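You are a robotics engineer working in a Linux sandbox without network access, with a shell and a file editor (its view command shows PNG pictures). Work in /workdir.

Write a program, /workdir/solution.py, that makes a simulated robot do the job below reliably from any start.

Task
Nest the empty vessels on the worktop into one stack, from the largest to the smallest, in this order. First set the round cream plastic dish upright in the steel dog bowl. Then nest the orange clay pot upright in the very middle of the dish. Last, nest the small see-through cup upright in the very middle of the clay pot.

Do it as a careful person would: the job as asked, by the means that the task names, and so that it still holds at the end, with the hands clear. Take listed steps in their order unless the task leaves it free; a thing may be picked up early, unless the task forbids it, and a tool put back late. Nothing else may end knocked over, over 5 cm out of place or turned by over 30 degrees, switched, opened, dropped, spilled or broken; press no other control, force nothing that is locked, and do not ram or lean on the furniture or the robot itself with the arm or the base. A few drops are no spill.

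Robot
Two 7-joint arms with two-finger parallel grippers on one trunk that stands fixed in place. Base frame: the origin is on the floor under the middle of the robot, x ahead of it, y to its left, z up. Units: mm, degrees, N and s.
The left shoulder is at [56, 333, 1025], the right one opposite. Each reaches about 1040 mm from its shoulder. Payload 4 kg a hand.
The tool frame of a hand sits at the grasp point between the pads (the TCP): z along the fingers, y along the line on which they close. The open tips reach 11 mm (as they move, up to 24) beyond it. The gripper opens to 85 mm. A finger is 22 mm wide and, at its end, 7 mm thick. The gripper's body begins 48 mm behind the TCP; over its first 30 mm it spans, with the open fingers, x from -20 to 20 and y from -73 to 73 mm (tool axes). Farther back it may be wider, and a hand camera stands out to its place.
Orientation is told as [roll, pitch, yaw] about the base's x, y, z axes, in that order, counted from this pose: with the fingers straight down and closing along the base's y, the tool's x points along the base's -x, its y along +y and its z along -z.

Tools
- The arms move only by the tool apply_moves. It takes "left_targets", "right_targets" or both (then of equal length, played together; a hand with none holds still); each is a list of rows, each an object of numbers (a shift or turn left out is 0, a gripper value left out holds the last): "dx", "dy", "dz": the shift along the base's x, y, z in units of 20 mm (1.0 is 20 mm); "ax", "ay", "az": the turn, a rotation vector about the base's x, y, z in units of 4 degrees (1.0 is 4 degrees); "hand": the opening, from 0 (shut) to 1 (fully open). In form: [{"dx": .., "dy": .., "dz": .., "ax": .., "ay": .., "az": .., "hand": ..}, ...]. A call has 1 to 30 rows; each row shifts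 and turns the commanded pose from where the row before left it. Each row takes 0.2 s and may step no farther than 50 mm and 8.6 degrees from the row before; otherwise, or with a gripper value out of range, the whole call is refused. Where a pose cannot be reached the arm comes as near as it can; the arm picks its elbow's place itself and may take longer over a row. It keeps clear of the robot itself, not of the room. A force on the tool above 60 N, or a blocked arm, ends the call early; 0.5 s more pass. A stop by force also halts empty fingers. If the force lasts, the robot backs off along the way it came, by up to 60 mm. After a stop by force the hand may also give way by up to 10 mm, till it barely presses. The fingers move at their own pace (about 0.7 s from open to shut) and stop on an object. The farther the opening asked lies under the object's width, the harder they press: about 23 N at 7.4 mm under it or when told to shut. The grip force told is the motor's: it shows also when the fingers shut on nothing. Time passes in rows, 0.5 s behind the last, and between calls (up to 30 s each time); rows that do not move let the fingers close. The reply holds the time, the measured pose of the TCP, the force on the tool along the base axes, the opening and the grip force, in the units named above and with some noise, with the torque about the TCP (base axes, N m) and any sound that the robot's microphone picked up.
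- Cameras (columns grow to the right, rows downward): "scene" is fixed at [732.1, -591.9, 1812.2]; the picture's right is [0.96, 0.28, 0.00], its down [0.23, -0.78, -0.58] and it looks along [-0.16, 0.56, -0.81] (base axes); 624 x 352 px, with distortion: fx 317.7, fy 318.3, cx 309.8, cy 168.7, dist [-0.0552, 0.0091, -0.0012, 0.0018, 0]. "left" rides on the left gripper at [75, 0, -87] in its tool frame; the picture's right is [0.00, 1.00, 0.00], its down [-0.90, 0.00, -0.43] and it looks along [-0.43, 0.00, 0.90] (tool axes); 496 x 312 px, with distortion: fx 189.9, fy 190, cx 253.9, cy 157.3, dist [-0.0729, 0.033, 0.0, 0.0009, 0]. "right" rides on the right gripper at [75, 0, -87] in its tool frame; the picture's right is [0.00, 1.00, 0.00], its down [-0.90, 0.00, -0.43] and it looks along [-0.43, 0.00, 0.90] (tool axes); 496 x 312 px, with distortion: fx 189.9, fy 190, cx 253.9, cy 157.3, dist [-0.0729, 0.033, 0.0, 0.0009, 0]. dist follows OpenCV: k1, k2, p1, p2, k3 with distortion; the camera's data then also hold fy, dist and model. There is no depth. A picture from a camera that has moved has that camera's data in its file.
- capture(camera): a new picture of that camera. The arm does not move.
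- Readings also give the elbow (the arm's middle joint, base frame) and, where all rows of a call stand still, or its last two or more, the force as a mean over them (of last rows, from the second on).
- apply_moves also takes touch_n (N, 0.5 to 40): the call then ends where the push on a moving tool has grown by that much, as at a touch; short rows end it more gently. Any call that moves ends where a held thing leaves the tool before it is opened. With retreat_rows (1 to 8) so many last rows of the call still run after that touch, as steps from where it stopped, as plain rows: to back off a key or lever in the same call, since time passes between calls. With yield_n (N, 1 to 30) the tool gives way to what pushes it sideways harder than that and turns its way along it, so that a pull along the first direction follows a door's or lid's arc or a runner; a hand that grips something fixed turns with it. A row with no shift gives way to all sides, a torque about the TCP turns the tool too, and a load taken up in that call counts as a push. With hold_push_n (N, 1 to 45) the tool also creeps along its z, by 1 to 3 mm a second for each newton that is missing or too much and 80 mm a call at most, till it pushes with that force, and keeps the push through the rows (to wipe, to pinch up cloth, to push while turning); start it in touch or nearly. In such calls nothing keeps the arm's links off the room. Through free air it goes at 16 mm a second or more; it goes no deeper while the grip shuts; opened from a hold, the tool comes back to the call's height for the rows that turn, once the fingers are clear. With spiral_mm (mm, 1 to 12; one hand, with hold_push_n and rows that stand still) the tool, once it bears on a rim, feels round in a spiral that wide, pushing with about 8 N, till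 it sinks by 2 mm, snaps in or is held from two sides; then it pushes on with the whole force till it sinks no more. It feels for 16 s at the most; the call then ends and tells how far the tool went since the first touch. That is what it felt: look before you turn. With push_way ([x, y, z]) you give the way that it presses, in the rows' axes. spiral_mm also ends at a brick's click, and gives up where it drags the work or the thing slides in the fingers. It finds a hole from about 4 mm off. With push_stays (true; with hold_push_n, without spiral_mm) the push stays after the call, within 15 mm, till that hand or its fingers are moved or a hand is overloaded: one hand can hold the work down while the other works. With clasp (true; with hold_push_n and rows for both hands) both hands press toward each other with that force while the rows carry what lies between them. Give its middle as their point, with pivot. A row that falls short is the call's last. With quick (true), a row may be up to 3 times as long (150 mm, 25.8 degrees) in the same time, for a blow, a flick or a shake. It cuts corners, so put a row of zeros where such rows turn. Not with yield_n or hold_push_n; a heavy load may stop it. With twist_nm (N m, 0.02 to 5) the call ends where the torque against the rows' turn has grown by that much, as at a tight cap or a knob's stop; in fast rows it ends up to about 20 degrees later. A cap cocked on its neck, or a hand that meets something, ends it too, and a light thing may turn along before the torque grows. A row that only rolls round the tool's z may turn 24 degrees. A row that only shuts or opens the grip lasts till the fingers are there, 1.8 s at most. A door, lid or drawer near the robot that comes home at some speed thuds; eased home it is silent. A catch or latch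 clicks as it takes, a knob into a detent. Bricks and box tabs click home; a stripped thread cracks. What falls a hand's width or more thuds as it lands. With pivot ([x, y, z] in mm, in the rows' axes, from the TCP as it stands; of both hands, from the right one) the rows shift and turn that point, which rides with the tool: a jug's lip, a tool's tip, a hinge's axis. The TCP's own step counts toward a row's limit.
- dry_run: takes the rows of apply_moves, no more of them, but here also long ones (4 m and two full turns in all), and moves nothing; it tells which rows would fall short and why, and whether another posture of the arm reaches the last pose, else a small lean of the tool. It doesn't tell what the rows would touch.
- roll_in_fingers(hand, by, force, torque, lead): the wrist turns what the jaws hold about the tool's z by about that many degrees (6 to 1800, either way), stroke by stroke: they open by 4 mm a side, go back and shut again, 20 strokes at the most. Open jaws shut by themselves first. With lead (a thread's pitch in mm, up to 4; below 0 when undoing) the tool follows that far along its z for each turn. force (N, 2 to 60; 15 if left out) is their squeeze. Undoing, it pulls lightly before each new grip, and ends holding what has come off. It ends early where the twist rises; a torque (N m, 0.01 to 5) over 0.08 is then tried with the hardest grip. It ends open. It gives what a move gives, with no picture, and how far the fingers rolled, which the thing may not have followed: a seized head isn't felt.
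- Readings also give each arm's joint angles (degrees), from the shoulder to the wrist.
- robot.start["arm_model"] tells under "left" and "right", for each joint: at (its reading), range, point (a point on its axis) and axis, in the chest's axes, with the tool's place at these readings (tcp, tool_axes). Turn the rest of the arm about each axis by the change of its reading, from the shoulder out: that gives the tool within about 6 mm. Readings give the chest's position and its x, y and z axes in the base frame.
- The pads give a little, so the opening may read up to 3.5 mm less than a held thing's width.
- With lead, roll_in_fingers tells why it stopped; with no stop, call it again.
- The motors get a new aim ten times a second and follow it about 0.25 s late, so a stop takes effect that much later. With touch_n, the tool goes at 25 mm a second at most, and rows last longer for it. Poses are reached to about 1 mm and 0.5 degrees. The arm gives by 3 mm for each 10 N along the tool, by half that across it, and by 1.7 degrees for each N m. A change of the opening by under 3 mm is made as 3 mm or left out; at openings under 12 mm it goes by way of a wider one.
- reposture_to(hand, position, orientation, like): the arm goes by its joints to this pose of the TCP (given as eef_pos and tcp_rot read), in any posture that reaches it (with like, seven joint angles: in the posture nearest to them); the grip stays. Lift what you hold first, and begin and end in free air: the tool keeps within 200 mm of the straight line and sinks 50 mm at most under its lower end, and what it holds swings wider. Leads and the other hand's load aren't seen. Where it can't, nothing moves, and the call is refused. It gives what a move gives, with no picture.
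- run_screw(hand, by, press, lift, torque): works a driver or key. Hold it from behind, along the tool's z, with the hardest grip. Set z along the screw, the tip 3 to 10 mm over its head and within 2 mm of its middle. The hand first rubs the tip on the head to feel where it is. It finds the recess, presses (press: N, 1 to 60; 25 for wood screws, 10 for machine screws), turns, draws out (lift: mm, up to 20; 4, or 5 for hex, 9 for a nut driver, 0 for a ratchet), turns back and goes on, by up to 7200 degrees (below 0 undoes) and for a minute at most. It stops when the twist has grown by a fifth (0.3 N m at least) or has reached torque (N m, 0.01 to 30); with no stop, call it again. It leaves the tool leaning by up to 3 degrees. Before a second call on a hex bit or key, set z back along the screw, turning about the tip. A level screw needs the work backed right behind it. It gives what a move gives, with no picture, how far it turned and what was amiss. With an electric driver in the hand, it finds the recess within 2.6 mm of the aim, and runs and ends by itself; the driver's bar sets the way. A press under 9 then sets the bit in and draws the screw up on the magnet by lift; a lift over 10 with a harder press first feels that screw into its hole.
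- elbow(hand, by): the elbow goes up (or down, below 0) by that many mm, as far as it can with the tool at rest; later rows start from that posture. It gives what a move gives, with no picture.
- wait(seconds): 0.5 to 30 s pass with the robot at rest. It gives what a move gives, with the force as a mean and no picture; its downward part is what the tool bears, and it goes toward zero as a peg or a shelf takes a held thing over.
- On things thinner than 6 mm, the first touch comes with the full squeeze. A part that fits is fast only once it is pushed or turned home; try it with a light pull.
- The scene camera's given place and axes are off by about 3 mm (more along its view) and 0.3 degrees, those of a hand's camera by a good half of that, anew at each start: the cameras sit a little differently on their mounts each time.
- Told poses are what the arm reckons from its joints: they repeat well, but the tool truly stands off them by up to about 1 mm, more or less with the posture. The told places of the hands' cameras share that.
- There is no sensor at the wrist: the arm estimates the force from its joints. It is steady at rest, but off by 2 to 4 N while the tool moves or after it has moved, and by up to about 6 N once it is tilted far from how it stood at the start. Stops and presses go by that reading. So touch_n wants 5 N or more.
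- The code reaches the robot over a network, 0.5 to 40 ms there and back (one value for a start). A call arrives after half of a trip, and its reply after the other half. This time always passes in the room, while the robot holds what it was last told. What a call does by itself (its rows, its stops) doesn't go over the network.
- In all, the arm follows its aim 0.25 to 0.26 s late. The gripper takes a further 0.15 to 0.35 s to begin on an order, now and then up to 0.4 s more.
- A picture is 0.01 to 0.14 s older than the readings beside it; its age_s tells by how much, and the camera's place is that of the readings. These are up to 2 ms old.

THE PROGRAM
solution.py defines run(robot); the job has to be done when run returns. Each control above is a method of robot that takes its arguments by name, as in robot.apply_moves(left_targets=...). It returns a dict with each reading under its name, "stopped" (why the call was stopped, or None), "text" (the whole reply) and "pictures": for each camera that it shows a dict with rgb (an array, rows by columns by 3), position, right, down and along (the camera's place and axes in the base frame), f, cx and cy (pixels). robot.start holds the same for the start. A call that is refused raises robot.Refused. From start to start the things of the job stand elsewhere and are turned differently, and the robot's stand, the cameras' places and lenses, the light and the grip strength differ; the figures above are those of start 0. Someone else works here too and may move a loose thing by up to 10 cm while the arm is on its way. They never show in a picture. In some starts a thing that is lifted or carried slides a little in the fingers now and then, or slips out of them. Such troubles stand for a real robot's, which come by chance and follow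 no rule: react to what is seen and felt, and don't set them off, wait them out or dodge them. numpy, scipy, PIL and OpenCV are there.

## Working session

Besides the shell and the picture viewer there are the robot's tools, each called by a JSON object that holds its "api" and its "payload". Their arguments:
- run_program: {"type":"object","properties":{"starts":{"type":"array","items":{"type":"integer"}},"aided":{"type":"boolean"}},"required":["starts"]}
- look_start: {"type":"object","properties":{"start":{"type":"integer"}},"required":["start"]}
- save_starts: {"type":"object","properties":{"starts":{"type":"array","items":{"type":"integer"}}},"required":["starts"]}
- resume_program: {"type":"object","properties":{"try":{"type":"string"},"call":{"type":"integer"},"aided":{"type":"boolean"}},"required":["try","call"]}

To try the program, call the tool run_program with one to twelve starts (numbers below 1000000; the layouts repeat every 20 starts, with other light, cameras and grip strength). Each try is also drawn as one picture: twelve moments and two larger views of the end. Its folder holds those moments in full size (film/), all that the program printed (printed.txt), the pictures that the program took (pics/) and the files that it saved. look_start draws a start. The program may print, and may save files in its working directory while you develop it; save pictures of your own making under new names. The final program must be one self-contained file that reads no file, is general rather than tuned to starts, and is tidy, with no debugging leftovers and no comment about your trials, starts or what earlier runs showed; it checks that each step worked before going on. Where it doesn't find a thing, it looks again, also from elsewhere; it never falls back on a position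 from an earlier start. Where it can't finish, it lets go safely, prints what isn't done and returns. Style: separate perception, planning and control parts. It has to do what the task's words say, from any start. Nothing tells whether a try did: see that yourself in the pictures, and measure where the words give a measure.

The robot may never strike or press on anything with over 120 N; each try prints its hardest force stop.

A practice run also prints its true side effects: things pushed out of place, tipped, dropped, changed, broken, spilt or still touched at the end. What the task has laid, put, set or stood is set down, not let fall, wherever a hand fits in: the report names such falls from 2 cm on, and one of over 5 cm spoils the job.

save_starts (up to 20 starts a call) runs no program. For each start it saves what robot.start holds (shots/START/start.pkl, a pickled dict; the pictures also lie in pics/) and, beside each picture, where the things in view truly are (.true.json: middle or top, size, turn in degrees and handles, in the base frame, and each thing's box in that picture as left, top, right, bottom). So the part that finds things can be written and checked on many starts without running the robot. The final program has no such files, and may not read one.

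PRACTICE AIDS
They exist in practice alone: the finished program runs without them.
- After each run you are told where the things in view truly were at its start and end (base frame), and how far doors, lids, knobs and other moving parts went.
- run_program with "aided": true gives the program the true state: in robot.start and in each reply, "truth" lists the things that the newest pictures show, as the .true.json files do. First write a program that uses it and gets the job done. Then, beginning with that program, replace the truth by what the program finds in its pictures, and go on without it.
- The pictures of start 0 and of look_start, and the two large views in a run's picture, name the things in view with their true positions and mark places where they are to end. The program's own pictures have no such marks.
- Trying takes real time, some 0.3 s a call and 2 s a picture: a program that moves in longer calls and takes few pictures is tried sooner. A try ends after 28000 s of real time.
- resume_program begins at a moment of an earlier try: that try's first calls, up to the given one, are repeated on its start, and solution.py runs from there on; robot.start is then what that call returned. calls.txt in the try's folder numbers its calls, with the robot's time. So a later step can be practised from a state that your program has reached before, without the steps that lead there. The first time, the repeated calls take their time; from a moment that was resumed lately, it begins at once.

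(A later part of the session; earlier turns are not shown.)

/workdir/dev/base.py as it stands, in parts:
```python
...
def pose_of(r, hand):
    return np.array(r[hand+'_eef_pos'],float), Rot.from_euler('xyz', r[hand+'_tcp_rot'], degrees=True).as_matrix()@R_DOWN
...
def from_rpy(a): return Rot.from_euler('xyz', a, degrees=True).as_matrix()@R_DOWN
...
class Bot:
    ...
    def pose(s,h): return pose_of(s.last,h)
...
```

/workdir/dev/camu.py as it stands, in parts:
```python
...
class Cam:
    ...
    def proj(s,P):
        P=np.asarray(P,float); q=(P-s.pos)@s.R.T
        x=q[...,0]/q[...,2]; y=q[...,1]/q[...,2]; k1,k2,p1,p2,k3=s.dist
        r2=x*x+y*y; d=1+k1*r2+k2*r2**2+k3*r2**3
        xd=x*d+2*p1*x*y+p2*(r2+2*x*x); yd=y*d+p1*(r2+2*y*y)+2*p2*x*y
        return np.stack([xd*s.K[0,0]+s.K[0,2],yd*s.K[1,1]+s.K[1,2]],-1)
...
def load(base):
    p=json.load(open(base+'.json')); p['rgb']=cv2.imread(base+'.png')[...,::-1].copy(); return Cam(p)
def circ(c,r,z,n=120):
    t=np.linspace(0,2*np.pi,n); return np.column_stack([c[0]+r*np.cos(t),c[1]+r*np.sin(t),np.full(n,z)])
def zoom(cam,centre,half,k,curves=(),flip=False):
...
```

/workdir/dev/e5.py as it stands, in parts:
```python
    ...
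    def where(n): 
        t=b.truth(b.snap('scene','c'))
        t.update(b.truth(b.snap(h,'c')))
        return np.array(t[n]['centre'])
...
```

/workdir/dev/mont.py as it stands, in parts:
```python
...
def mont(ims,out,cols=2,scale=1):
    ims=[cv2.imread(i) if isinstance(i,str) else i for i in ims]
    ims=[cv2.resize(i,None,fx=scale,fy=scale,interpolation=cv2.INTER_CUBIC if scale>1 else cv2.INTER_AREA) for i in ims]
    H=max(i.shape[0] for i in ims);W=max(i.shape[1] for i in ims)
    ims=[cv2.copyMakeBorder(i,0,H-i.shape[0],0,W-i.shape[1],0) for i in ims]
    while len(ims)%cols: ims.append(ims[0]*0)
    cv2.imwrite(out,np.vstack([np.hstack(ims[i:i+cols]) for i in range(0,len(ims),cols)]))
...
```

```bash
cd /workdir
mkdir -p dev/parts; cat > dev/parts/00_head.py <<'E'
"""Nest the dish, the clay pot and the see-through cup in the dog bowl.

Parts: known shapes, geometry, perception, planning, control and the job itself.
Units are mm and degrees; places are in the robot's base frame.
"""
from dataclasses import dataclass, replace
from itertools import product

import cv2
import numpy as np
from scipy import ndimage
from scipy.optimize import least_squares
from scipy.spatial import cKDTree
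from scipy.spatial.transform import Rotation

# ----------------------------------------------------------------------------------------------
# Known shapes
# ----------------------------------------------------------------------------------------------

WORKTOP_Z = 910.0
UP = np.array([0.0, 0.0, 1.0])


@dataclass(frozen=True)
class Vessel:
    """A round vessel. Its outer profile is a list of (height, radius) from foot to rim."""
    name: str
    profile: tuple
    floor: float = 7.0

    @property
    def height(self):
        return self.profile[-1][0]

    @property
    def radius(self):
        return self.profile[-1][1]

    def radius_at(self, height):
        return np.interp(height, *zip(*self.profile))


BOWL = Vessel("dog bowl", ((0, 72), (55, 100)))
DISH = Vessel("dish", ((0, 48), (49, 66)))
POT = Vessel("clay pot", ((0, 30), (60, 39), (63, 44), (81, 45)))
CUP = Vessel("cup", ((0, 24), (58, 33)))
STACK = (BOWL, DISH, POT, CUP)

# The cluttered corner of the room, measured from the point of the worktop under the arch of the
# iron's cord. Where that point lies for the robot is found in the pictures.
CORD = (
    ((-101, -6, 15), (-108, -26, 8), (-135, -37, 5), (-170, -25, 5), (-187, 5, 5), (-178, 45, 5),
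     (-150, 75, 5), (-125, 76, 12), (-97, 52, 40), (-74, 30, 63), (-53, -3, 90), (-29, -24, 111),
     (-17, -30, 132), (-7, -12, 152), (-2, 24, 150), (-20, 54, 132), (-53, 69, 81), (-71, 90, 60)),
    ((-26, 48, 87), (-8, 39, 114), (1, 36, 144), (7, 60, 180), (4, 96, 168)),
    ((37, 30, 120), (49, -10, 148), (58, -33, 153), (55, -60, 148), (43, -62, 132), (31, -12, 141)),
)
CORD_RADIUS = 5.0
CLUTTER = (((-121, 26), 32, 32), ((123, 37), 46, 280), ((67, 135), 70, 300))  # middle, radius, height
FRONT_EDGE_X, BACK_WALL_X, SINK_Y, SIDE_WALL_Y = -397.0, 180.0, -643.0, 255.0

# The arm and the hand.
SHOULDER = {"left": np.array([60.0, 330.0, 1025.0]), "right": np.array([60.0, -330.0, 1025.0])}
UPPER_ARM, FOREARM, WRIST_TO_TCP = 420.8, 314.4, 309.5
FINGERS_DOWN = np.diag([-1.0, 1.0, -1.0])
FULL_OPENING = 85.0
CAMERA_IN_TOOL = np.array([75.0, 0.0, -87.0])


def tip_reach(opening):
    """How far the finger tips stand beyond the TCP; they swing on links 57 mm long."""
    return np.sqrt(57.15 ** 2 - (opening / 2 - 5) ** 2) - 32.85


def hand_balls(opening):
    """The hand and wrist as balls (x, y, z, radius) in the tool frame."""
    y, tip = opening / 2, tip_reach(opening)
    finger = [(x, y + 3, tip - z, 6) for x in (-6, 6) for z in (5, 14)]
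    finger += [(x, y + 7, tip - 27, 10) for x in (-4, 4)]
    finger += [(0, y + 14, tip - 44, 16), (0, y / 2 + 34, -42, 16), (0, y / 6 + 48, -64, 16)]
    finger += [(x, y / 2 + 12, -50, 14) for x in (-8, 8)]
    balls = finger + [(x, -y, z, r) for x, y, z, r in finger]
    balls += [(0, y, -85, 34) for y in (-14, 14)]
    balls += [(0, 0, -z, 48) for z in (125, 170, 215, 260, 310)]
    balls += [(80, y, -96, 22) for y in (-8, 8)] + [(52, 0, -112, 20), (-48, 0, -118, 24)]
    balls += [(55, y, -190, 28) for y in (-22, 22)]
    return np.array(balls, float)


E
cat > dev/parts/10_geom.py <<'E'
# ----------------------------------------------------------------------------------------------
# Geometry
# ----------------------------------------------------------------------------------------------

def unit(vector):
    vector = np.asarray(vector, float)
    return vector / np.maximum(np.linalg.norm(vector, axis=-1, keepdims=True), 1e-9)


def heading(azimuth):
    """The level unit vector at this azimuth."""
    angle = np.radians(azimuth)
    return np.stack([np.cos(angle), np.sin(angle), np.zeros_like(angle)], axis=-1)


def azimuth_of(vector):
    return np.degrees(np.arctan2(vector[1], vector[0]))


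def rotation(vector):
    """The matrix of a rotation vector in degrees."""
    return Rotation.from_rotvec(vector, degrees=True).as_matrix()


def turn_between(first, second):
    """The rotation vector that takes one orientation to the other."""
    return Rotation.from_matrix(second @ first.T).as_rotvec(degrees=True)


def apart(first, second):
    """The distance between two places, seen from above."""
    return float(np.linalg.norm(np.asarray(first)[:2] - np.asarray(second)[:2]))


def on_worktop(place):
    return np.array([place[0], place[1], WORKTOP_Z])


@dataclass(frozen=True)
class Pose:
    """A frame: a tool's, or a vessel's with its origin under the foot and z along its axis."""
    at: np.ndarray
    axes: np.ndarray

    @staticmethod
    def upright(at):
        return Pose(np.asarray(at, float), np.eye(3))

    @property
    def axis(self):
        return self.axes[:, 2]

    @property
    def tilt(self):
        return float(np.degrees(np.arccos(np.clip(self.axis[2], -1, 1))))

    def __matmul__(self, other):
        return Pose(self.at + self.axes @ other.at, self.axes @ other.axes)

    def inverse(self):
        return Pose(-self.axes.T @ self.at, self.axes.T)

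    def points(self, local):
        return self.at + local @ self.axes.T

    def shifted(self, by):
        return Pose(self.at + by, self.axes)

    def backed(self, distance):
        """The same pose, drawn back along its own z."""
        return self.shifted(-distance * self.axis)

    def turned(self, vector):
        return Pose(self.at, rotation(vector) @ self.axes)

    def levelled(self):
        """The same pose after the least turn that sets its z upright."""
        return self.turned(unit(np.cross(self.axis, UP)) * self.tilt)


def leaning(azimuth, lean, roll=180.0):
    """Tool axes whose fingers point down and by `lean` toward `azimuth`. With a roll of 180 the
    camera rides on the side that they point to."""
    return Rotation.from_euler("ZYZ", [azimuth, -lean, roll], degrees=True).as_matrix() @ FINGERS_DOWN


def between(poses, step, turn):
    """The way through these poses, cut into steps of at most `step` mm and `turn` degrees."""
    way = [poses[0]]
    for start, end in zip(poses, poses[1:]):
        shift, vector = end.at - start.at, turn_between(start.axes, end.axes)
        count = int(max(1, np.ceil(np.linalg.norm(shift) / step), np.ceil(np.linalg.norm(vector) / turn)))
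        parts = np.arange(1, count + 1) / count
        way += [Pose(start.at + part * shift, axes @ start.axes)
                for part, axes in zip(parts, rotation(parts[:, None] * vector))]
    return way


def circle(radius, height, count):
    return heading(np.arange(count) * 360 / count) * radius + UP * height


def cord_points(step=6.0):
    strands = [[Pose.upright(point) for point in strand] for strand in CORD]
    return np.array([pose.at for strand in strands for pose in between(strand, step, 1)])


E
cat > /tmp/ov.py <<'E'
import sys; sys.path.insert(0,'/workdir/dev')
exec(open('/workdir/dev/parts/00_head.py').read()+open('/workdir/dev/parts/10_geom.py').read())
from camu import *; from mont import mont
from base import pose_of
ims=[]
P=lambda f:Cam(list(pickle.load(open(f,'rb'))['pictures'].values())[0])
def balls(c,p,R,w,half,k):
    B=hand_balls(w); X=p+B[:,:3]@R.T; ctr=p-R[:,2]*70
    im=zoom(c,ctr,half,k); u,v=np.round(c.proj(ctr)).astype(int)
    for x,r in zip(X,B[:,3]):
        q=(c.proj(x)-[u-half,v-half]+.5)*k; d=(x-c.pos)@c.R[2]
        if d>50: cv2.circle(im,(int(q[0]),int(q[1])),int(r*c.K[0,0]/d*k),(0,255,0),1)
    return im
for s in (9,3,12):
    d=pickle.load(open(f'/workdir/shots/{s}/start.pkl','rb')); p,R=pose_of(d,'right')
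    ims.append(balls(Cam(d['pictures']['scene']),p,R,85,80,3))
c=P('/workdir/runs/008_start0/snap_03_left_pinch.pkl') if 0 else None
import glob
f=sorted(glob.glob('/workdir/runs/008_start0/snap*left_up*'))[2]
from base import from_rpy
ims.append(balls(P(f),np.array([614.7,15.8,987]),from_rpy([0,12,-150]),33,120,2))
for f,o in (('/workdir/runs/006_start19/snap_03_left_cord.pkl',[695,275,910]),('/workdir/runs/006_start19/snap_00_left_cord.pkl',[695,275,910])):
    cl=[circ(np.array(m)+o[:2],r,910+z,30) for m,r,h in CLUTTER for z in (0,h/3)]
    ims.append(zoom(P(f),np.array(o)+[-40,20,40],120,2,[cord_points()+o]+cl))
mont(ims,'/workdir/pics/a.png',3)
E
python3 /tmp/ov.py
```

```text
(no output)
```

View /workdir/pics/a.png

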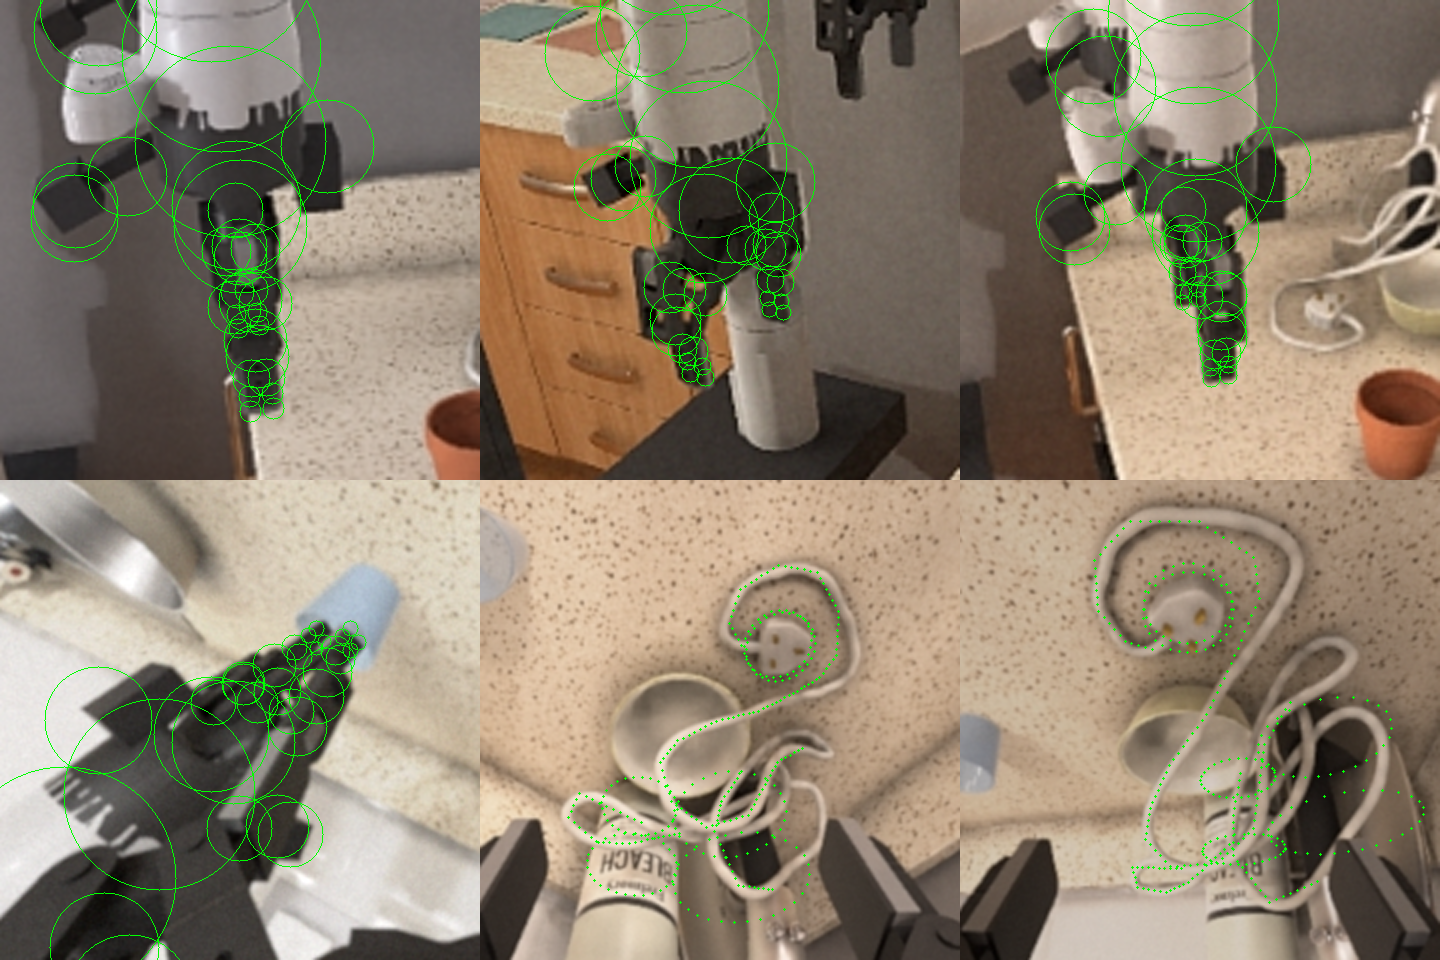

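```bash
cd /workdir/dev; cat > m4.py <<'E'
exec(open('m3.py').read().split("xs=np.arange(-200")[0])
exec(open('/workdir/dev/parts/00_head.py').read()+open('/workdir/dev/parts/10_geom.py').read())
maps=[]
for c,o,sg,w in views:
    b=c.rgb[...,2].astype(float)
    r=ni.gaussian_filter(b,sg*.7)-ni.gaussian_filter(b,sg*2.2); maps.append(np.clip(r/np.percentile(b,90)/0.15,-.5,1))
def score(P):
    s=0
    for (c,o,sg,w),r in zip(views,maps):
        uv=c.proj(P+o); s=s+w*ni.map_coordinates(r,[uv[...,1],uv[...,0]],order=1)
    return s/sum(v[3] for v in views)
strands=[np.array(s,float) for s in CORD]
strands[0][5:8]=[(-180,55,5),(-150,90,5),(-122,88,12)]
offs=np.array(list(product((-1,0,1),repeat=3)),float)
for it,st in enumerate([6,6,4,4,3,3,2,2,1,1]):
  for S in strands:
    for i in range(len(S)):
        cand=S[i]+offs*st; cand[:,2]=np.maximum(cand[:,2],4)
        nb=[S[j] for j in (i-1,i+1) if 0<=j<len(S)]
        t=np.linspace(0,.9,8)[None,:,None]
        sc=np.mean([score(cand[:,None]*(1-t)+n*t).mean(1) for n in nb],0)
        if len(nb)==2: 
            T=unit(nb[1]-nb[0]); sc=sc-0.02*np.abs((cand-S[i])@T)
        else: sc=sc-0.05*np.abs((cand-S[i])@unit(nb[0]-S[i]))
        S[i]=cand[sc.argmax()]
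for S in strands: print(tuple(tuple(int(v) for v in p) for p in S)); print(np.round(score(S),2))
E
python3 m4.py
```

```text
((-95, -6, 9), (-102, -31, 11), (-135, -37, 4), (-168, -23, 7), (-189, 5, 9), (-181, 55, 10), (-156, 99, 8), (-118, 91, 14), (-93, 52, 42), (-73, 30, 62), (-50, -2, 88), (-28, -25, 109), (-17, -32, 132), (-5, -12, 156), (-2, 24, 151), (-15, 59, 132), (-55, 67, 77), (-67, 90, 56))
[0.64 0.29 0.45 0.42 0.3  0.35 0.07 0.45 0.52 0.72 0.74 0.79 0.61 0.59
 0.84 0.73 0.65 0.55]
((-26, 48, 87), (-8, 39, 114), (3, 29, 148), (10, 60, 183), (1, 96, 171))
[0.76 0.82 0.7  0.61 0.62]
((33, 30, 120), (47, -10, 150), (58, -33, 155), (59, -63, 147), (43, -62, 132), (31, -12, 135))
[0.47 0.5  0.49 0.23 0.47 0.29]
```

```bash
cd /workdir/dev; python3 - <<'E'
import re
s=open('parts/00_head.py').read()
a=s.index('CORD = ('); b=s.index('CORD_RADIUS')
s=s[:a]+'''CORD = (
    ((-97, -6, 10), (-102, -31, 10), (-135, -37, 5), (-168, -23, 6), (-189, 5, 8), (-183, 55, 8),
     (-156, 95, 8), (-118, 88, 14), (-93, 52, 42), (-73, 30, 62), (-51, -2, 88), (-28, -25, 110),
     (-17, -31, 132), (-5, -12, 155), (-2, 24, 151), (-17, 57, 132), (-54, 68, 79), (-69, 90, 58)),
    ((-26, 48, 87), (-8, 39, 114), (2, 32, 146), (9, 60, 182), (2, 96, 170)),
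    ((35, 30, 120), (48, -10, 150), (58, -33, 154), (56, -62, 147), (43, -62, 132), (31, -12, 138)),
)
'''+s[b:]
s=s.replace("""    balls += [(0, 0, -z, 48) for z in (125, 170, 215, 260, 310)]
    balls += [(80, y, -96, 22) for y in (-8, 8)] + [(52, 0, -112, 20), (-48, 0, -118, 24)]
    balls += [(55, y, -190, 28) for y in (-22, 22)]
""","""    balls += [(0, 0, -z, 46) for z in (125, 170, 215, 260, 310)]
    balls += [(78, y, -94, 21) for y in (-8, 8)] + [(52, 0, -114, 18)]
    balls += [(-42, y, z, 17) for y, z in product((-12, 12), (-92, -116))]
    balls += [(64, y, -150, 26) for y in (-24, 24)]
""")
open('parts/00_head.py','w').write(s)
E
cat > parts/30_plan.py <<'E'
# ----------------------------------------------------------------------------------------------
# Planning
# ----------------------------------------------------------------------------------------------

WALL_THICKNESS = 6.0
LEAST_GAP = 5.0          # no plan comes nearer than this to anything
EASY_GAP = 22.0          # plans that keep this much room count as equally safe
APPROACH = 45.0          # the straight way along the fingers into a grasp
LIFT = 14.0              # a vessel is first lifted by this much and looked at
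HOVER = 14.0             # room between a carried vessel's foot and the rim below it


def postures(hand, at, axes):
    """The elbow-up joint angles for tool poses (arrays), and a strain for each: 0 where the pose is
    comfortable, growing toward the joints' ends, infinite out of reach."""
    reach = at - WRIST_TO_TCP * axes[..., 2] - SHOULDER[hand]
    span, level = np.linalg.norm(reach, axis=-1), np.hypot(reach[..., 0], reach[..., 1])
    swing = np.arctan2(reach[..., 1], reach[..., 0])
    bend = np.arccos(np.clip((span ** 2 - UPPER_ARM ** 2 - FOREARM ** 2) / (2 * UPPER_ARM * FOREARM), -1, 1))
    pitch = np.arctan2(level, reach[..., 2]) - np.arctan2(FOREARM * np.sin(bend), UPPER_ARM + FOREARM * np.cos(bend))
    forearm = Rotation.from_euler("ZY", np.stack([swing, pitch + bend], -1).reshape(-1, 2)).as_matrix()
    wrist = np.swapaxes(forearm.reshape(axes.shape), -1, -2) @ axes * [-1, -1, 1]
    twist = np.arctan2(wrist[..., 1, 2], wrist[..., 0, 2])
    flex = np.arccos(np.clip(wrist[..., 2, 2], -1, 1))
    roll = np.arctan2(wrist[..., 2, 1], -wrist[..., 2, 0])
    side = 1 if hand == "left" else -1
    joints = np.degrees(np.stack([-side * swing, pitch, 0 * swing, bend, side * twist, flex, side * roll], -1))
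    strain = np.zeros(span.shape)
    for joint, easy, end in ((1, 12, -12), (3, 42, 16), (3, 120, 138), (5, 30, 12), (5, 100, 112)):
        strain = np.maximum(strain, (joints[..., joint] - easy) / (end - easy))
    for joint, easy, end in ((4, 70, 140), (6, 115, 160)):
        strain = np.maximum(strain, (np.abs(joints[..., joint]) - easy) / (end - easy))
    return joints, np.where(strain < 1, strain, np.inf)


def arrays(poses):
    return np.array([pose.at for pose in poses]), np.array([pose.axes for pose in poses])


def strain_along(hand, way):
    """The worst strain on a way of close poses; infinite if a joint would have to jump."""
    joints, strain = postures(hand, *arrays(way))
    return strain.max() if np.abs(np.diff(joints, axis=0)).max(initial=0) < 90 else np.inf


def vessel_balls(vessel):
    """A vessel's outside as balls (x, y, z, radius) in its own frame."""
    count = int(vessel.radius / 2.5)
    rings = [circle(vessel.radius_at(height) - 4, height, count)
             for height in (4, vessel.height / 2, vessel.height - 4)]
    rings.append(circle(vessel.radius / 2, vessel.height - 4, count // 2))
    points = np.vstack(rings)
    return np.column_stack([points, np.full(len(points), 4.0)])


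def distance_to_solid(outside, above):
    """The distance to an upright solid, from how far a point is outside its side and above its top."""
    return np.hypot(np.maximum(outside, 0), np.maximum(above, 0)) + np.minimum(np.maximum(outside, above), 0)


class Room:
    """Where the corner's clutter and the vessels are believed to be."""

    def __init__(self, corner):
        self.corner = corner
        self.vessels = {}
        self.cord = cKDTree(corner + cord_points())

    def gap(self, at, axes, balls, without=(), worktop=True):
        """For each pose (arrays), the least gap between balls that ride with it and the room."""
        points = at[..., None, :] + balls[:, :3] @ np.swapaxes(axes, -1, -2)
        x, y, z = np.moveaxis(points - self.corner, -1, 0)
        gaps = [BACK_WALL_X - x, SIDE_WALL_Y - y] + ([z + 6] if worktop else [])
        gaps.append(np.minimum(self.cord.query(points, distance_upper_bound=90)[0], 90) - CORD_RADIUS)
        for (mx, my), radius, height in CLUTTER:
            gaps.append(distance_to_solid(np.hypot(x - mx, y - my) - radius, z - height))
        for vessel, pose in self.vessels.items():
            if vessel not in without:
                x, y, z = np.moveaxis((points - pose.at) @ pose.axes, -1, 0)
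                outside = np.hypot(x, y) - vessel.radius_at(z)
                gaps.append(distance_to_solid(outside, np.maximum(z - vessel.height, -z)))
        return (np.min(gaps, axis=0) - balls[:, 3]).min(axis=-1)

    def inland(self, places):
        """How far places are from the worktop's front edge and from the sink."""
        local = places - self.corner
        return np.minimum(local[..., 0] - FRONT_EDGE_X, local[..., 1] - SINK_Y)

    def headroom_gap(self, vessel, places):
        """The gap round a vessel that stands at these places and is lifted straight up from them."""
        at = places[..., None, :] + np.arange(0, 81, 20)[:, None] * UP
        axes = np.broadcast_to(np.eye(3), at.shape + (3,))
        return self.gap(at, axes, vessel_balls(vessel), (vessel,), worktop=False).min(axis=-1)

    def free_places(self, vessel, near):
        """Places with room to set a vessel down and take it again, the nearest first."""
        grid = np.array(list(product(np.arange(FRONT_EDGE_X, BACK_WALL_X, 30), np.arange(SINK_Y, 60, 30), [0])))
        places = self.corner + grid
        places = places[self.inland(places) > vessel.radius + 35]
        places = places[self.headroom_gap(vessel, places) > 35]
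        return places[np.argsort(np.linalg.norm((places - near)[:, :2], axis=1))]


def crowding(gap):
    """A cost that is 0 with ample room, 1 at the least gap allowed and infinite below it."""
    return np.where(gap < LEAST_GAP, np.inf, np.maximum(EASY_GAP - gap, 0) / (EASY_GAP - LEAST_GAP))


@dataclass(frozen=True)
class Grasp:
    """A way to hold a vessel: the tool in the vessel's frame, the openings to come with and to hold
    with, the widths that a good hold reads, and how much it is disliked."""
    tool: Pose
    loose: float
    tight: float
    widths: tuple
    cost: float


def rim_pinches(vessel, slope, loose):
    """One finger inside and one outside the wall, with the pads flat on it."""
    grasps, depth = [], 16.0
    for azimuth, slant, flip in product(range(0, 360, 12), (0, -12, 12, -24, 24, -36, 36), (1, -1)):
        out, along = heading(azimuth), heading(azimuth + 90)
        normal = rotation(slope * along) @ out
        down = np.cross(along, normal)
        fingers = rotation(slant * normal) @ down
        tips = out * (vessel.radius - WALL_THICKNESS / 2) + UP * vessel.height + down * depth / 2
        tips += fingers * depth / 2 / np.cos(np.radians(slant))
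        axes = np.column_stack([np.cross(flip * normal, fingers), flip * normal, fingers])
        tool = Pose(tips, axes).backed(tip_reach(WALL_THICKNESS))
        camera_below = max(0.0, -axes[2, 0])
        grasps.append(Grasp(tool, loose, 0.0, (2.0, 12.0), (slant / 36) ** 2 + 3 * camera_below))
    return grasps


def inside_grips(vessel, leans):
    """Both finger tips spread against the inside of the wall, so that nothing stands out round it."""
    grasps, depth, width = [], 16.0, 29.0
    for azimuth, lean in product(range(0, 360, 12), leans):
        tips = Pose(UP * (vessel.height - depth), leaning(azimuth, lean))
        grasps.append(Grasp(tips.backed(tip_reach(width)), 13.0, width + 9, (width - 4, width + 12), (lean / 20) ** 2))
    return grasps


def grasps_for(vessel, nesting):
    if vessel is CUP:
        return inside_grips(CUP, range(0, 19 if nesting else 37, 6))
    return rim_pinches(DISH, 20, 26) if vessel is DISH else rim_pinches(POT, 0, 26)


@dataclass(frozen=True)
class Transfer:
    """Taking a vessel with one hand and turning it by `turn` about the upright on its way."""
    hand: str
    grasp: Grasp
    turn: float


def carry_ways(start, goal, turn):
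    """Ways of an upright vessel from one place to another, as corner poses, the simplest first."""
    sideways = np.cross(UP, unit(on_worktop(goal) - on_worktop(start)))
    end = Pose(goal, rotation(turn * UP))
    for height, detour in product((0, 25, 50), (0, 60, -60, 130, -130)):
        top = max(start[2], goal[2]) + height
        first, last = (Pose(np.append(at[:2], top), axes) for at, axes in ((start, np.eye(3)), (goal, end.axes)))
        middle = Pose((first.at + last.at) / 2 + detour * sideways, rotation(turn / 2 * UP))
        yield [Pose.upright(start), first, middle, last, end]


def plan_carry(room, hand, vessel, hold, opening, start, goal, turn):
    """The tool's poses that carry a vessel clear of all else, or None. `hold` is the tool in the
    frame of the upright vessel."""
    for corners in carry_ways(start, goal, turn):
        way = between(corners, 20, 7)
        tools = [pose @ hold for pose in way]
        if np.isinf(strain_along(hand, tools)) or room.inland(arrays(way)[0]).min() < min(room.inland(start), 60) - 5:
            continue
        gaps = np.minimum(room.gap(*arrays(way), vessel_balls(vessel), (vessel,), worktop=False),
                          room.gap(*arrays(tools), hand_balls(opening), (vessel,)))
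        if gaps.min() >= min(gaps[0], gaps[-1], 10) - 2:
            return tools
    return None


def plan_transfer(room, vessel, rest, hover, nesting):
    """The best way to take a standing vessel over `hover` down to `rest`, or None."""
    grasps = grasps_for(vessel, nesting)
    foot = room.vessels[vessel].at
    offsets, axes = arrays([grasp.tool for grasp in grasps])
    backs = np.linspace(0, 2 * APPROACH, 7)[:, None, None]
    entry, entry_axes = foot + offsets - backs * axes[..., 2], np.broadcast_to(axes, (len(backs),) + axes.shape)
    costs = np.array([grasp.cost for grasp in grasps])
    costs = costs + 2 * crowding(room.gap(entry, entry_axes, hand_balls(grasps[0].loose), (vessel,)).min(axis=0))
    turns = np.arange(-120, 121, 15)
    spins = rotation(turns[:, None] * UP)[:, None]
    spun_offsets, spun_axes = (spins @ offsets[..., None])[..., 0], spins @ axes
    options = []
    for hand in SHOULDER:
        take = postures(hand, entry, entry_axes)[1].max(axis=0)
        put = np.maximum(*(postures(hand, at + spun_offsets, spun_axes)[1] for at in (rest, hover + 12 * UP)))
        total = costs + take ** 2 + 1.5 * put ** 2 + np.abs(turns)[:, None] / 200
        options += [(total[i, k], hand, k, turns[i]) for i, k in zip(*np.nonzero(np.isfinite(total)))]
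    for _, hand, k, turn in sorted(options)[:600:6]:
        grasp = grasps[k]
        if plan_carry(room, hand, vessel, grasp.tool, grasp.widths[1], foot + LIFT * UP, hover, turn):
            return Transfer(hand, grasp, float(turn))
    return None


def hooks(vessel):
    """Tool poses, in the vessel's frame, whose shut fingers just touch the inside of its wall at +x."""
    found, balls, radii = [], hand_balls(0)[:20], np.arange(20.0, vessel.radius)
    top = np.array([vessel.radius - WALL_THICKNESS / 2, vessel.height - WALL_THICKNESS / 2])
    wall = np.array([vessel.radius_at(0) - WALL_THICKNESS / 2, 0]) - top
    for azimuth, lean, roll in product(range(120, 241, 20), (15, 25, 35, 45), range(0, 360, 30)):
        tool = Pose(UP * (vessel.height - 17), leaning(azimuth, lean, roll)).backed(tip_reach(0))
        points = tool.points(balls[:, :3]) + radii[:, None, None] * heading(0)
        flat = np.stack([np.hypot(points[..., 0], points[..., 1]), points[..., 2]], -1) - top
        nearest = np.clip(flat @ wall / (wall @ wall), 0, 1)[..., None] * wall
        gaps = (np.linalg.norm(flat - nearest, axis=-1) - balls[:, 3]).min(axis=1)
        found.append(tool.shifted(radii[np.argmax(gaps < WALL_THICKNESS / 2)] * heading(0)))
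    return found


@dataclass(frozen=True)
class Drag:
    """Drawing a vessel over the worktop: the tool where it touches the wall, and the shift."""
    hand: str
    tool: Pose
    shift: np.ndarray

    PLAY = 8.0  # the fingers go in and out this far from the wall

    @property
    def entry(self):
        return self.tool.shifted(-self.PLAY * unit(self.shift))


def plan_drag(room, vessel):
    """The best way to draw a vessel out to where it can be lifted, or None."""
    foot, body, shut = room.vessels[vessel].at, vessel_balls(vessel), hand_balls(0)
    offsets, axes = arrays(hooks(vessel))
    lengths = np.arange(0.0, 171, 10)
    goals = []
    for azimuth in range(0, 360, 6):
        places = foot + lengths[:, None] * heading(azimuth)
        gaps = room.gap(places, np.broadcast_to(np.eye(3), places.shape + (3,)), body, (vessel,), worktop=False)
        passable = np.minimum.accumulate(gaps) >= min(gaps[0], LEAST_GAP) - 2
        passable &= room.inland(places) > vessel.radius + 20
        costs = np.where(passable, 3 * crowding(room.headroom_gap(vessel, places)) + lengths / 200, np.inf)
        if np.isfinite(costs.min()):
            goals.append((costs.min(), azimuth, lengths[costs.argmin()]))
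    best, least = None, np.inf
    for cost, azimuth, length in sorted(goals)[:12]:
        spin, out = rotation(azimuth * UP), heading(azimuth)
        touch, spun = foot + offsets @ spin.T, spin @ axes
        stops = [touch + along * out for along in np.linspace(0, length, 6)]
        stops += [touch + along * out - back * spun[..., 2]
                  for along, back in product((-Drag.PLAY, length - Drag.PLAY), (0, 20, 40, 65, 90))]
        stops, stop_axes = np.array(stops), np.broadcast_to(spun, (len(stops),) + spun.shape)
        tight = crowding(room.gap(stops, stop_axes, shut, (vessel,)).min(axis=0))
        for hand in SHOULDER:
            total = cost + 3 * tight + postures(hand, stops, stop_axes)[1].max(axis=0) ** 2 + 2 * (1 + spun[:, 2, 2])
            k = total.argmin()
            if total[k] < least:
                best, least = Drag(hand, Pose(touch[k], spun[k]), length * out), total[k]
    return best


def gate(hand, tool):
    """A pose in free air, high and toward the shoulder, from which a straight way leads to `tool`."""
    wrist = tool.backed(WRIST_TO_TCP).at - SHOULDER[hand]
    level = np.hypot(wrist[0], wrist[1])
    inward = -unit(wrist * [1, 1, 0]) * max(level - 430, 0)
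    return tool.shifted(inward + UP * max(WORKTOP_Z + 230 - tool.at[2], 0))


def parking(hand):
    """Where a hand waits: off the worktop and out of the scene camera's way."""
    azimuth, distance, height = (-8, 330, 1230) if hand == "left" else (-62, 340, 1170)
    return Pose(SHOULDER[hand] * [1, 1, 0] + distance * heading(azimuth) + height * UP, leaning(azimuth, 8))


E
cat > parts/40_control.py <<'E'
# ----------------------------------------------------------------------------------------------
# Control
# ----------------------------------------------------------------------------------------------

class Setback(Exception):
    """A step did not go as planned; the job looks again and plans anew."""


class Arms:
    """Moves the hands and keeps their newest readings."""

    def __init__(self, robot):
        self.robot = robot
        self.readings = robot.start

    def pose(self, hand):
        turn = Rotation.from_euler("xyz", self.readings[hand + "_tcp_rot"], degrees=True)
        return Pose(np.array(self.readings[hand + "_eef_pos"], float), turn.as_matrix() @ FINGERS_DOWN)

    def width(self, hand):
        return float(self.readings[hand + "_width"])

    def picture(self, camera):
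        return self.robot.capture(camera=camera)["pictures"][camera]

    def _play(self, hand, rows, **limits):
        self.readings = self.robot.apply_moves(**{hand + "_targets": rows}, **limits)
        return self.readings["stopped"]

    def follow(self, hand, poses, step=30.0, touch=None):
        """Go straight from pose to pose. Returns why the move was stopped, or None."""
        way = between([self.pose(hand)] + list(poses), step, 7.0)
        rows = []
        for start, end in zip(way, way[1:]):
            values = np.append((end.at - start.at) / 20, turn_between(start.axes, end.axes) / 4)
            rows.append(dict(zip(("dx", "dy", "dz", "ax", "ay", "az"), map(float, values))))
        for first in range(0, len(rows), 30):
            stopped = self._play(hand, rows[first:first + 30], **({"touch_n": touch} if touch else {}))
            if stopped:
                return stopped
        return None

    def miss(self, hand, pose):
        """How far the tool is from a pose, with a degree counting as 2 mm."""
        now = self.pose(hand)
        return max(np.linalg.norm(now.at - pose.at), 2 * np.linalg.norm(turn_between(now.axes, pose.axes)))

    def move(self, hand, poses, step=30.0, touch=None, within=4.0):
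        """Like follow, but it has to arrive."""
        stopped = self.follow(hand, poses, step, touch)
        for _ in range(2):
            if not stopped and self.miss(hand, poses[-1]) > within:
                stopped = self.follow(hand, poses[-1:], step, touch)
        if stopped or self.miss(hand, poses[-1]) > within + 3:
            raise Setback(f"the {hand} hand did not arrive: {stopped or 'it fell short'}")

    def swing(self, hand, pose):
        """Go through free air into the elbow-up posture for a pose."""
        joints = postures(hand, pose.at, pose.axes)[0]
        angles = Rotation.from_matrix(pose.axes @ FINGERS_DOWN).as_euler("xyz", degrees=True)
        try:
            self.readings = self.robot.reposture_to(
                hand=hand, position=pose.at.tolist(), orientation=angles.tolist(), like=joints.tolist())
        except self.robot.Refused as refusal:
            raise Setback(f"the {hand} arm found no way: {refusal}") from refusal
        self.move_on_if_short(hand, pose)

    def move_on_if_short(self, hand, pose):
        if self.readings["stopped"] or self.miss(hand, pose) > 10:
            raise Setback(f"the {hand} arm was held up: {self.readings['stopped']}")

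    def set_opening(self, hand, opening):
        self._play(hand, [{"hand": opening / FULL_OPENING}] * 2)

    def rest(self, seconds):
        self.readings = self.robot.wait(seconds=seconds)


E
cat > aided_job.py <<'E'
import pickle, time
NAMES={BOWL:'dog bowl',DISH:'soaking dish',POT:'clay pot',CUP:'dosing cup'}
class Spy:
    def __init__(s,robot):
        s.r=robot; s.start=robot.start; s.Refused=robot.Refused; s.T={}; s.n=0; s.last=robot.start; s.tag=''; s.eat(robot.start,'start')
    def eat(s,r,what):
        if 'time' in r: s.last=r
        for t in r.get('truth',[]):
            if t['name'] in NAMES.values():
                o=s.T.get(t['name'])
                if o and (np.abs(np.array(o['centre'])-t['centre']).max()>1.5 or abs(o['tilt']-t['tilt'])>1): print('      *',t['name'],[int(v) for v in t['centre']],'tilt',t['tilt'],'yaw',t['yaw'],t['foot_top_z'])
                s.T[t['name']]=t
    def __getattr__(s,name):
        def f(**kw):
            r=getattr(s.r,name)(**kw)
            if name=='capture':
                pickle.dump(dict(pic=r['pictures'][kw['camera']],cam=kw['camera'],tag=s.tag,truth={**s.T,**{t['name']:t for t in r.get('truth',[])}},readings={k:v for k,v in s.last.items() if k not in('pictures','truth','arm_model')}),open('snap_%03d_%s_%s.pkl'%(s.n,kw['camera'],s.tag),'wb')); s.n+=1
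            elif name!='dry_run':
                h=kw.get('hand') or ('left' if 'left_targets' in kw else 'right')
                print('  t%.1f'%r['time'],name[:4],h[0],r[h+'_eef_pos'],'F',r[h+'_force'],'w',r[h+'_width'],'J',[round(j) for j in r[h+'_joint angles']],r['stopped'] or '',{k:v for k,v in r.items() if 'short' in k or 'sound' in k or 'hear' in k} or '')
            s.eat(r,name); return r
        return f
def run(robot):
    spy=Spy(robot); arms=Arms(spy)
    def truth(v):
        t=spy.T[NAMES[v]]; return Pose.upright(np.array(t['centre'][:2]+[(t['foot_top_z'][0]+t['foot_top_z'][1]-v.height)/2]))
    def look(cam,tag):
        spy.tag=tag; arms.picture(cam)
        for v in STACK: room.vessels[v]=truth(v)
    room=Room(on_worktop(truth(DISH).at))
    def park(h):
        if arms.miss(h,parking(h))>20: arms.swing(h,parking(h))
    def come(h,tool,opening,v):
        park('left' if h=='right' else 'right')
        far=tool.backed(2*APPROACH)
        arms.swing(h,gate(h,far)); arms.set_opening(h,opening); look(h,'gate_'+v.name[-3:])
        was=room.vessels[v].at
        arms.move(h,[far]); look(h,'far_'+v.name[-3:])
        arms.move(h,[tool.backed(APPROACH)]); look(h,'near_'+v.name[-3:])
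    def leave(h):
        far=arms.pose(h).backed(2*APPROACH)
        arms.move(h,[far]); look(h,'left'); arms.move(h,[gate(h,far)]); look(h,'leftgate')
    park('right'); park('left'); look('scene','parked')
    def transfer(v,below,t,rest,hover):
        h=t.hand; g=t.grasp; was=room.vessels[v]; tool=was@g.tool
        print('transfer',v.name,h,'turn',t.turn,'lean %.0f'%(180-tool.tilt),'cost %.2f'%g.cost,np.round(g.tool.at))
        come(h,tool,g.loose,v)
        if apart(was.at,room.vessels[v].at)>4: leave(h); raise Setback('moved')
        arms.move(h,[tool],touch=8); look(h,'in_'+v.name[-3:])
        arms.set_opening(h,g.tight); look(h,'grip_'+v.name[-3:])
        try:
            arms.move(h,[tool.shifted(LIFT*UP)],step=7); look(h,'lift_'+v.name[-3:])
            hold=room.vessels[v].inverse()@arms.pose(h)
            way=plan_carry(room,h,v,hold,g.widths[1],room.vessels[v].at,hover,t.turn)
            if not way: raise Setback('no carry')
            k=len(way)*2//3
            arms.move(h,way[:k],step=20); look(h,'mid_'+v.name[-3:])
            arms.move(h,way[k:],step=20); look(h,'hover_'+v.name[-3:]); look('scene','hover')
            if apart(room.vessels[v].at,hover)>15: raise Setback('lost')
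            if below: rest=room.vessels[below].at+below.floor*UP
            d=(rest-room.vessels[v].at)*[1,1,0]
            arms.move(h,[arms.pose(h).shifted(d)],within=1)
            look(h,'over_'+v.name[-3:])
            d=rest-room.vessels[v].at
            if d[2]<-30:
                arms.follow(h,[arms.pose(h).shifted(d+15*UP)],touch=8); look(h,'low_'+v.name[-3:])
            d=rest-room.vessels[v].at
            arms.follow(h,[arms.pose(h).shifted(d-3*UP)],step=3,touch=6); look(h,'down_'+v.name[-3:])
        except Setback as e:
            look(h,'lost'); look('scene','lost'); arms.set_opening(h,g.loose); leave(h); raise
        arms.set_opening(h,18 if v is not CUP else g.loose); look(h,'open_'+v.name[-3:])
        leave(h)
    for v,below in zip(STACK[1:],STACK):
        for attempt in range(5):
            look('scene','round')
            if spy.T[NAMES[v]]['tilt']>20: print('TIPPED',v.name); return
            if apart(room.vessels[v].at,room.vessels[below].at)<12: break
            try:
                t0=time.process_time()
                if v is DISH and room.headroom_gap(v,room.vessels[v].at)<2:
                    d=plan_drag(room,v); was=room.vessels[v]
                    print('drag',d and (d.hand,np.round(d.shift),np.round(d.tool.at),np.round(d.tool.axes,2).tolist()),time.process_time()-t0)
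                    if not d: return
                    h=d.hand
                    come(h,d.entry,0,v)
                    if apart(was.at,room.vessels[v].at)>4: leave(h); raise Setback('moved')
                    arms.move(h,[d.entry],touch=8); look(h,'hooked')
                    arms.move(h,[d.tool.shifted(d.shift)],step=10); look(h,'dragged')
                    arms.move(h,[d.entry.shifted(d.shift)],step=10)
                    leave(h); continue
                b=room.vessels[below].at
                rest=b+below.floor*UP; hover=b+(max(below.height,BOWL.height-7)+HOVER)*UP
                t=plan_transfer(room,v,rest,hover,True)
                if not t:
                    below_=None
                    for place in room.free_places(v,b)[:40:2]:
                        t=plan_transfer(room,v,place,place+LIFT*UP,False)
                        if t: break
                    print('relay',place,time.process_time()-t0)
                    transfer(v,None,t,place,place+LIFT*UP)
                else:
                    print('planned',time.process_time()-t0)
                    transfer(v,below,t,rest,hover)
            except Setback as e: print('SETBACK',e)
    park('right'); park('left'); look('scene','end')
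    for v in STACK: print('END',v.name,spy.T[NAMES[v]]['centre'],spy.T[NAMES[v]]['tilt'],spy.T[NAMES[v]]['foot_top_z'])
E
cat > common.py <<'E'
import json,glob,pickle,time,os
D=os.path.dirname(os.path.abspath(__file__))
src=''.join(open(f).read() for f in sorted(glob.glob(D+'/parts/*.py')))
exec(compile(src,'solution','exec'))
NAMES={BOWL:'dog bowl',DISH:'soaking dish',POT:'clay pot',CUP:'dosing cup'}
def start_truth(s):
    th={}
    for c in ['left','right','scene']:
        for t in json.load(open(f'{D}/../shots/{s}/pics/000_{c}.true.json'))['things']: th[t['name']]=t
    return th
def foot(t,v): return np.array(t['centre'][:2]+[(t['foot_top_z'][0]+t['foot_top_z'][1]-v.height)/2])
def true_room(s):
    th=start_truth(s); room=Room(on_worktop(th['soaking dish']['centre']))
    for v in STACK: room.vessels[v]=Pose.upright(on_worktop(th[NAMES[v]]['centre']))
    return room
E
cat > tplan.py <<'E'
from common import *
for s in range(20):
    room=true_room(s); t0=time.time()
    d=plan_drag(room,DISH); out=f'{s}: '
    if d:
        stops=between([d.entry.backed(90),d.entry,d.tool.shifted(d.shift),d.entry.shifted(d.shift).backed(90)],10,5)
        g=room.gap(*arrays(stops),hand_balls(0),(DISH,)).min()
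        room.vessels[DISH]=room.vessels[DISH].shifted(d.shift)
        out+=f'drag {d.hand[0]} {np.round(d.shift[:2])} lean {180-d.tool.tilt:.0f} gap {g:.0f} end {room.headroom_gap(DISH,room.vessels[DISH].at):.0f} st {strain_along(d.hand,stops):.1f} ({time.time()-t0:.1f}s)'
    else: out+='NO DRAG'
    for v,below in zip(STACK[1:],STACK):
        t0=time.time(); b=room.vessels[below].at
        rest=b+7*UP; t=plan_transfer(room,v,rest,b+(below.height+HOVER)*UP,True)
        out+=f' | {v.name[-4:]} '+(f'{t.hand[0]} lean {180-t.grasp.tool.tilt:.0f} turn {t.turn:.0f}' if t else 'NONE')+f' ({time.time()-t0:.1f}s)'
        room.vessels[v]=Pose.upright(rest)
    print(out)
E
python3 tplan.py
```

```text
0: drag l [ -65. -113.] lean 45 gap 12 end 26 st 0.4 (3.5s) | dish r lean 20 turn 0 (0.2s) |  pot r lean 12 turn 0 (0.2s) | cup r lean 6 turn 0 (0.0s)
1: drag r [ -53. -119.] lean 45 gap 15 end 26 st 0.1 (3.7s) | dish l lean 20 turn 0 (0.2s) |  pot r lean 0 turn 0 (0.2s) | cup r lean 0 turn 0 (0.0s)
2: drag l [ -76. -105.] lean 35 gap 8 end 20 st 0.1 (3.7s) | dish l lean 20 turn 0 (0.2s) |  pot r lean 12 turn 0 (0.2s) | cup l lean 18 turn -30 (0.2s)
3: drag l [ -65. -113.] lean 45 gap 12 end 26 st 0.4 (3.8s) | dish l lean 20 turn 0 (0.3s) |  pot l lean 0 turn 0 (0.2s) | cup NONE (0.1s)
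4: drag r [  94. -129.] lean 45 gap 6 end 16 st 0.4 (2.6s) | dish l lean 20 turn -15 (0.2s) |  pot r lean 12 turn 0 (0.2s) | cup r lean 18 turn 0 (0.1s)
5: drag r [  16. -149.] lean 45 gap 12 end 23 st 0.5 (3.9s) | dish r lean 31 turn 15 (0.3s) |  pot r lean 12 turn 0 (0.2s) | cup r lean 6 turn 0 (0.1s)
6: drag r [  33. -157.] lean 45 gap 12 end 26 st 0.4 (4.1s) | dish l lean 20 turn 0 (0.3s) |  pot r lean 12 turn 0 (0.2s) | cup r lean 12 turn 0 (0.0s)
7: NO DRAG | dish NONE (0.3s) |  pot r lean 24 turn 0 (0.2s) | cup NONE (0.2s)
8: NO DRAG | dish NONE (0.3s) |  pot r lean 12 turn 0 (0.2s) | cup l lean 18 turn 0 (0.1s)
9: drag r [ -53. -119.] lean 45 gap 15 end 26 st 0.0 (3.8s) | dish l lean 20 turn 0 (0.3s) |  pot r lean 0 turn 0 (0.2s) | cup r lean 12 turn 0 (0.1s)
10: drag r [  16. -149.] lean 45 gap 12 end 23 st 0.1 (3.8s) | dish r lean 20 turn 0 (0.2s) |  pot r lean 0 turn 0 (0.2s) | cup r lean 12 turn 0 (0.1s)
11: drag l [ -25. -117.] lean 35 gap 6 end 17 st 0.0 (3.7s) | dish l lean 20 turn 0 (0.2s) |  pot l lean 12 turn 0 (0.2s) | cup l lean 18 turn 0 (0.0s)
12: drag r [  94. -129.] lean 45 gap 6 end 16 st 0.1 (2.3s) | dish l lean 20 turn -15 (0.2s) |  pot r lean 0 turn 0 (0.2s) | cup r lean 18 turn -75 (0.3s)
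13: drag r [  33. -157.] lean 45 gap 10 end 26 st 0.2 (3.6s) | dish l lean 23 turn -15 (0.2s) |  pot r lean 12 turn 0 (0.2s) | cup r lean 18 turn 0 (0.1s)
14: drag r [ -15. -139.] lean 45 gap 14 end 28 st 0.0 (3.6s) | dish l lean 20 turn 0 (0.2s) |  pot l lean 0 turn 0 (0.2s) | cup l lean 6 turn 0 (0.0s)
15: drag l [ -60. -104.] lean 35 gap 8 end 16 st 0.0 (3.0s) | dish r lean 20 turn 0 (0.2s) |  pot r lean 0 turn 0 (0.2s) | cup r lean 18 turn -15 (0.2s)
16: drag r [  49. -152.] lean 45 gap 10 end 22 st 0.0 (2.6s) | dish r lean 23 turn 0 (0.2s) |  pot r lean 0 turn 0 (0.2s) | cup r lean 18 turn 0 (0.1s)
17: drag r [ -53. -119.] lean 45 gap 15 end 26 st 0.0 (3.7s) | dish r lean 20 turn 0 (0.2s) |  pot r lean 12 turn 0 (0.2s) | cup r lean 6 turn 0 (0.0s)
18: drag r [  33. -157.] lean 45 gap 12 end 26 st 0.0 (3.7s) | dish l lean 20 turn 0 (0.2s) |  pot r lean 0 turn 0 (0.2s) | cup r lean 6 turn 0 (0.0s)
19: drag l [ -76. -105.] lean 45 gap 10 end 20 st 0.0 (3.8s) | dish r lean 20 turn 0 (0.3s) |  pot r lean 0 turn 0 (0.2s) | cup r lean 18 turn 0 (0.1s)
```

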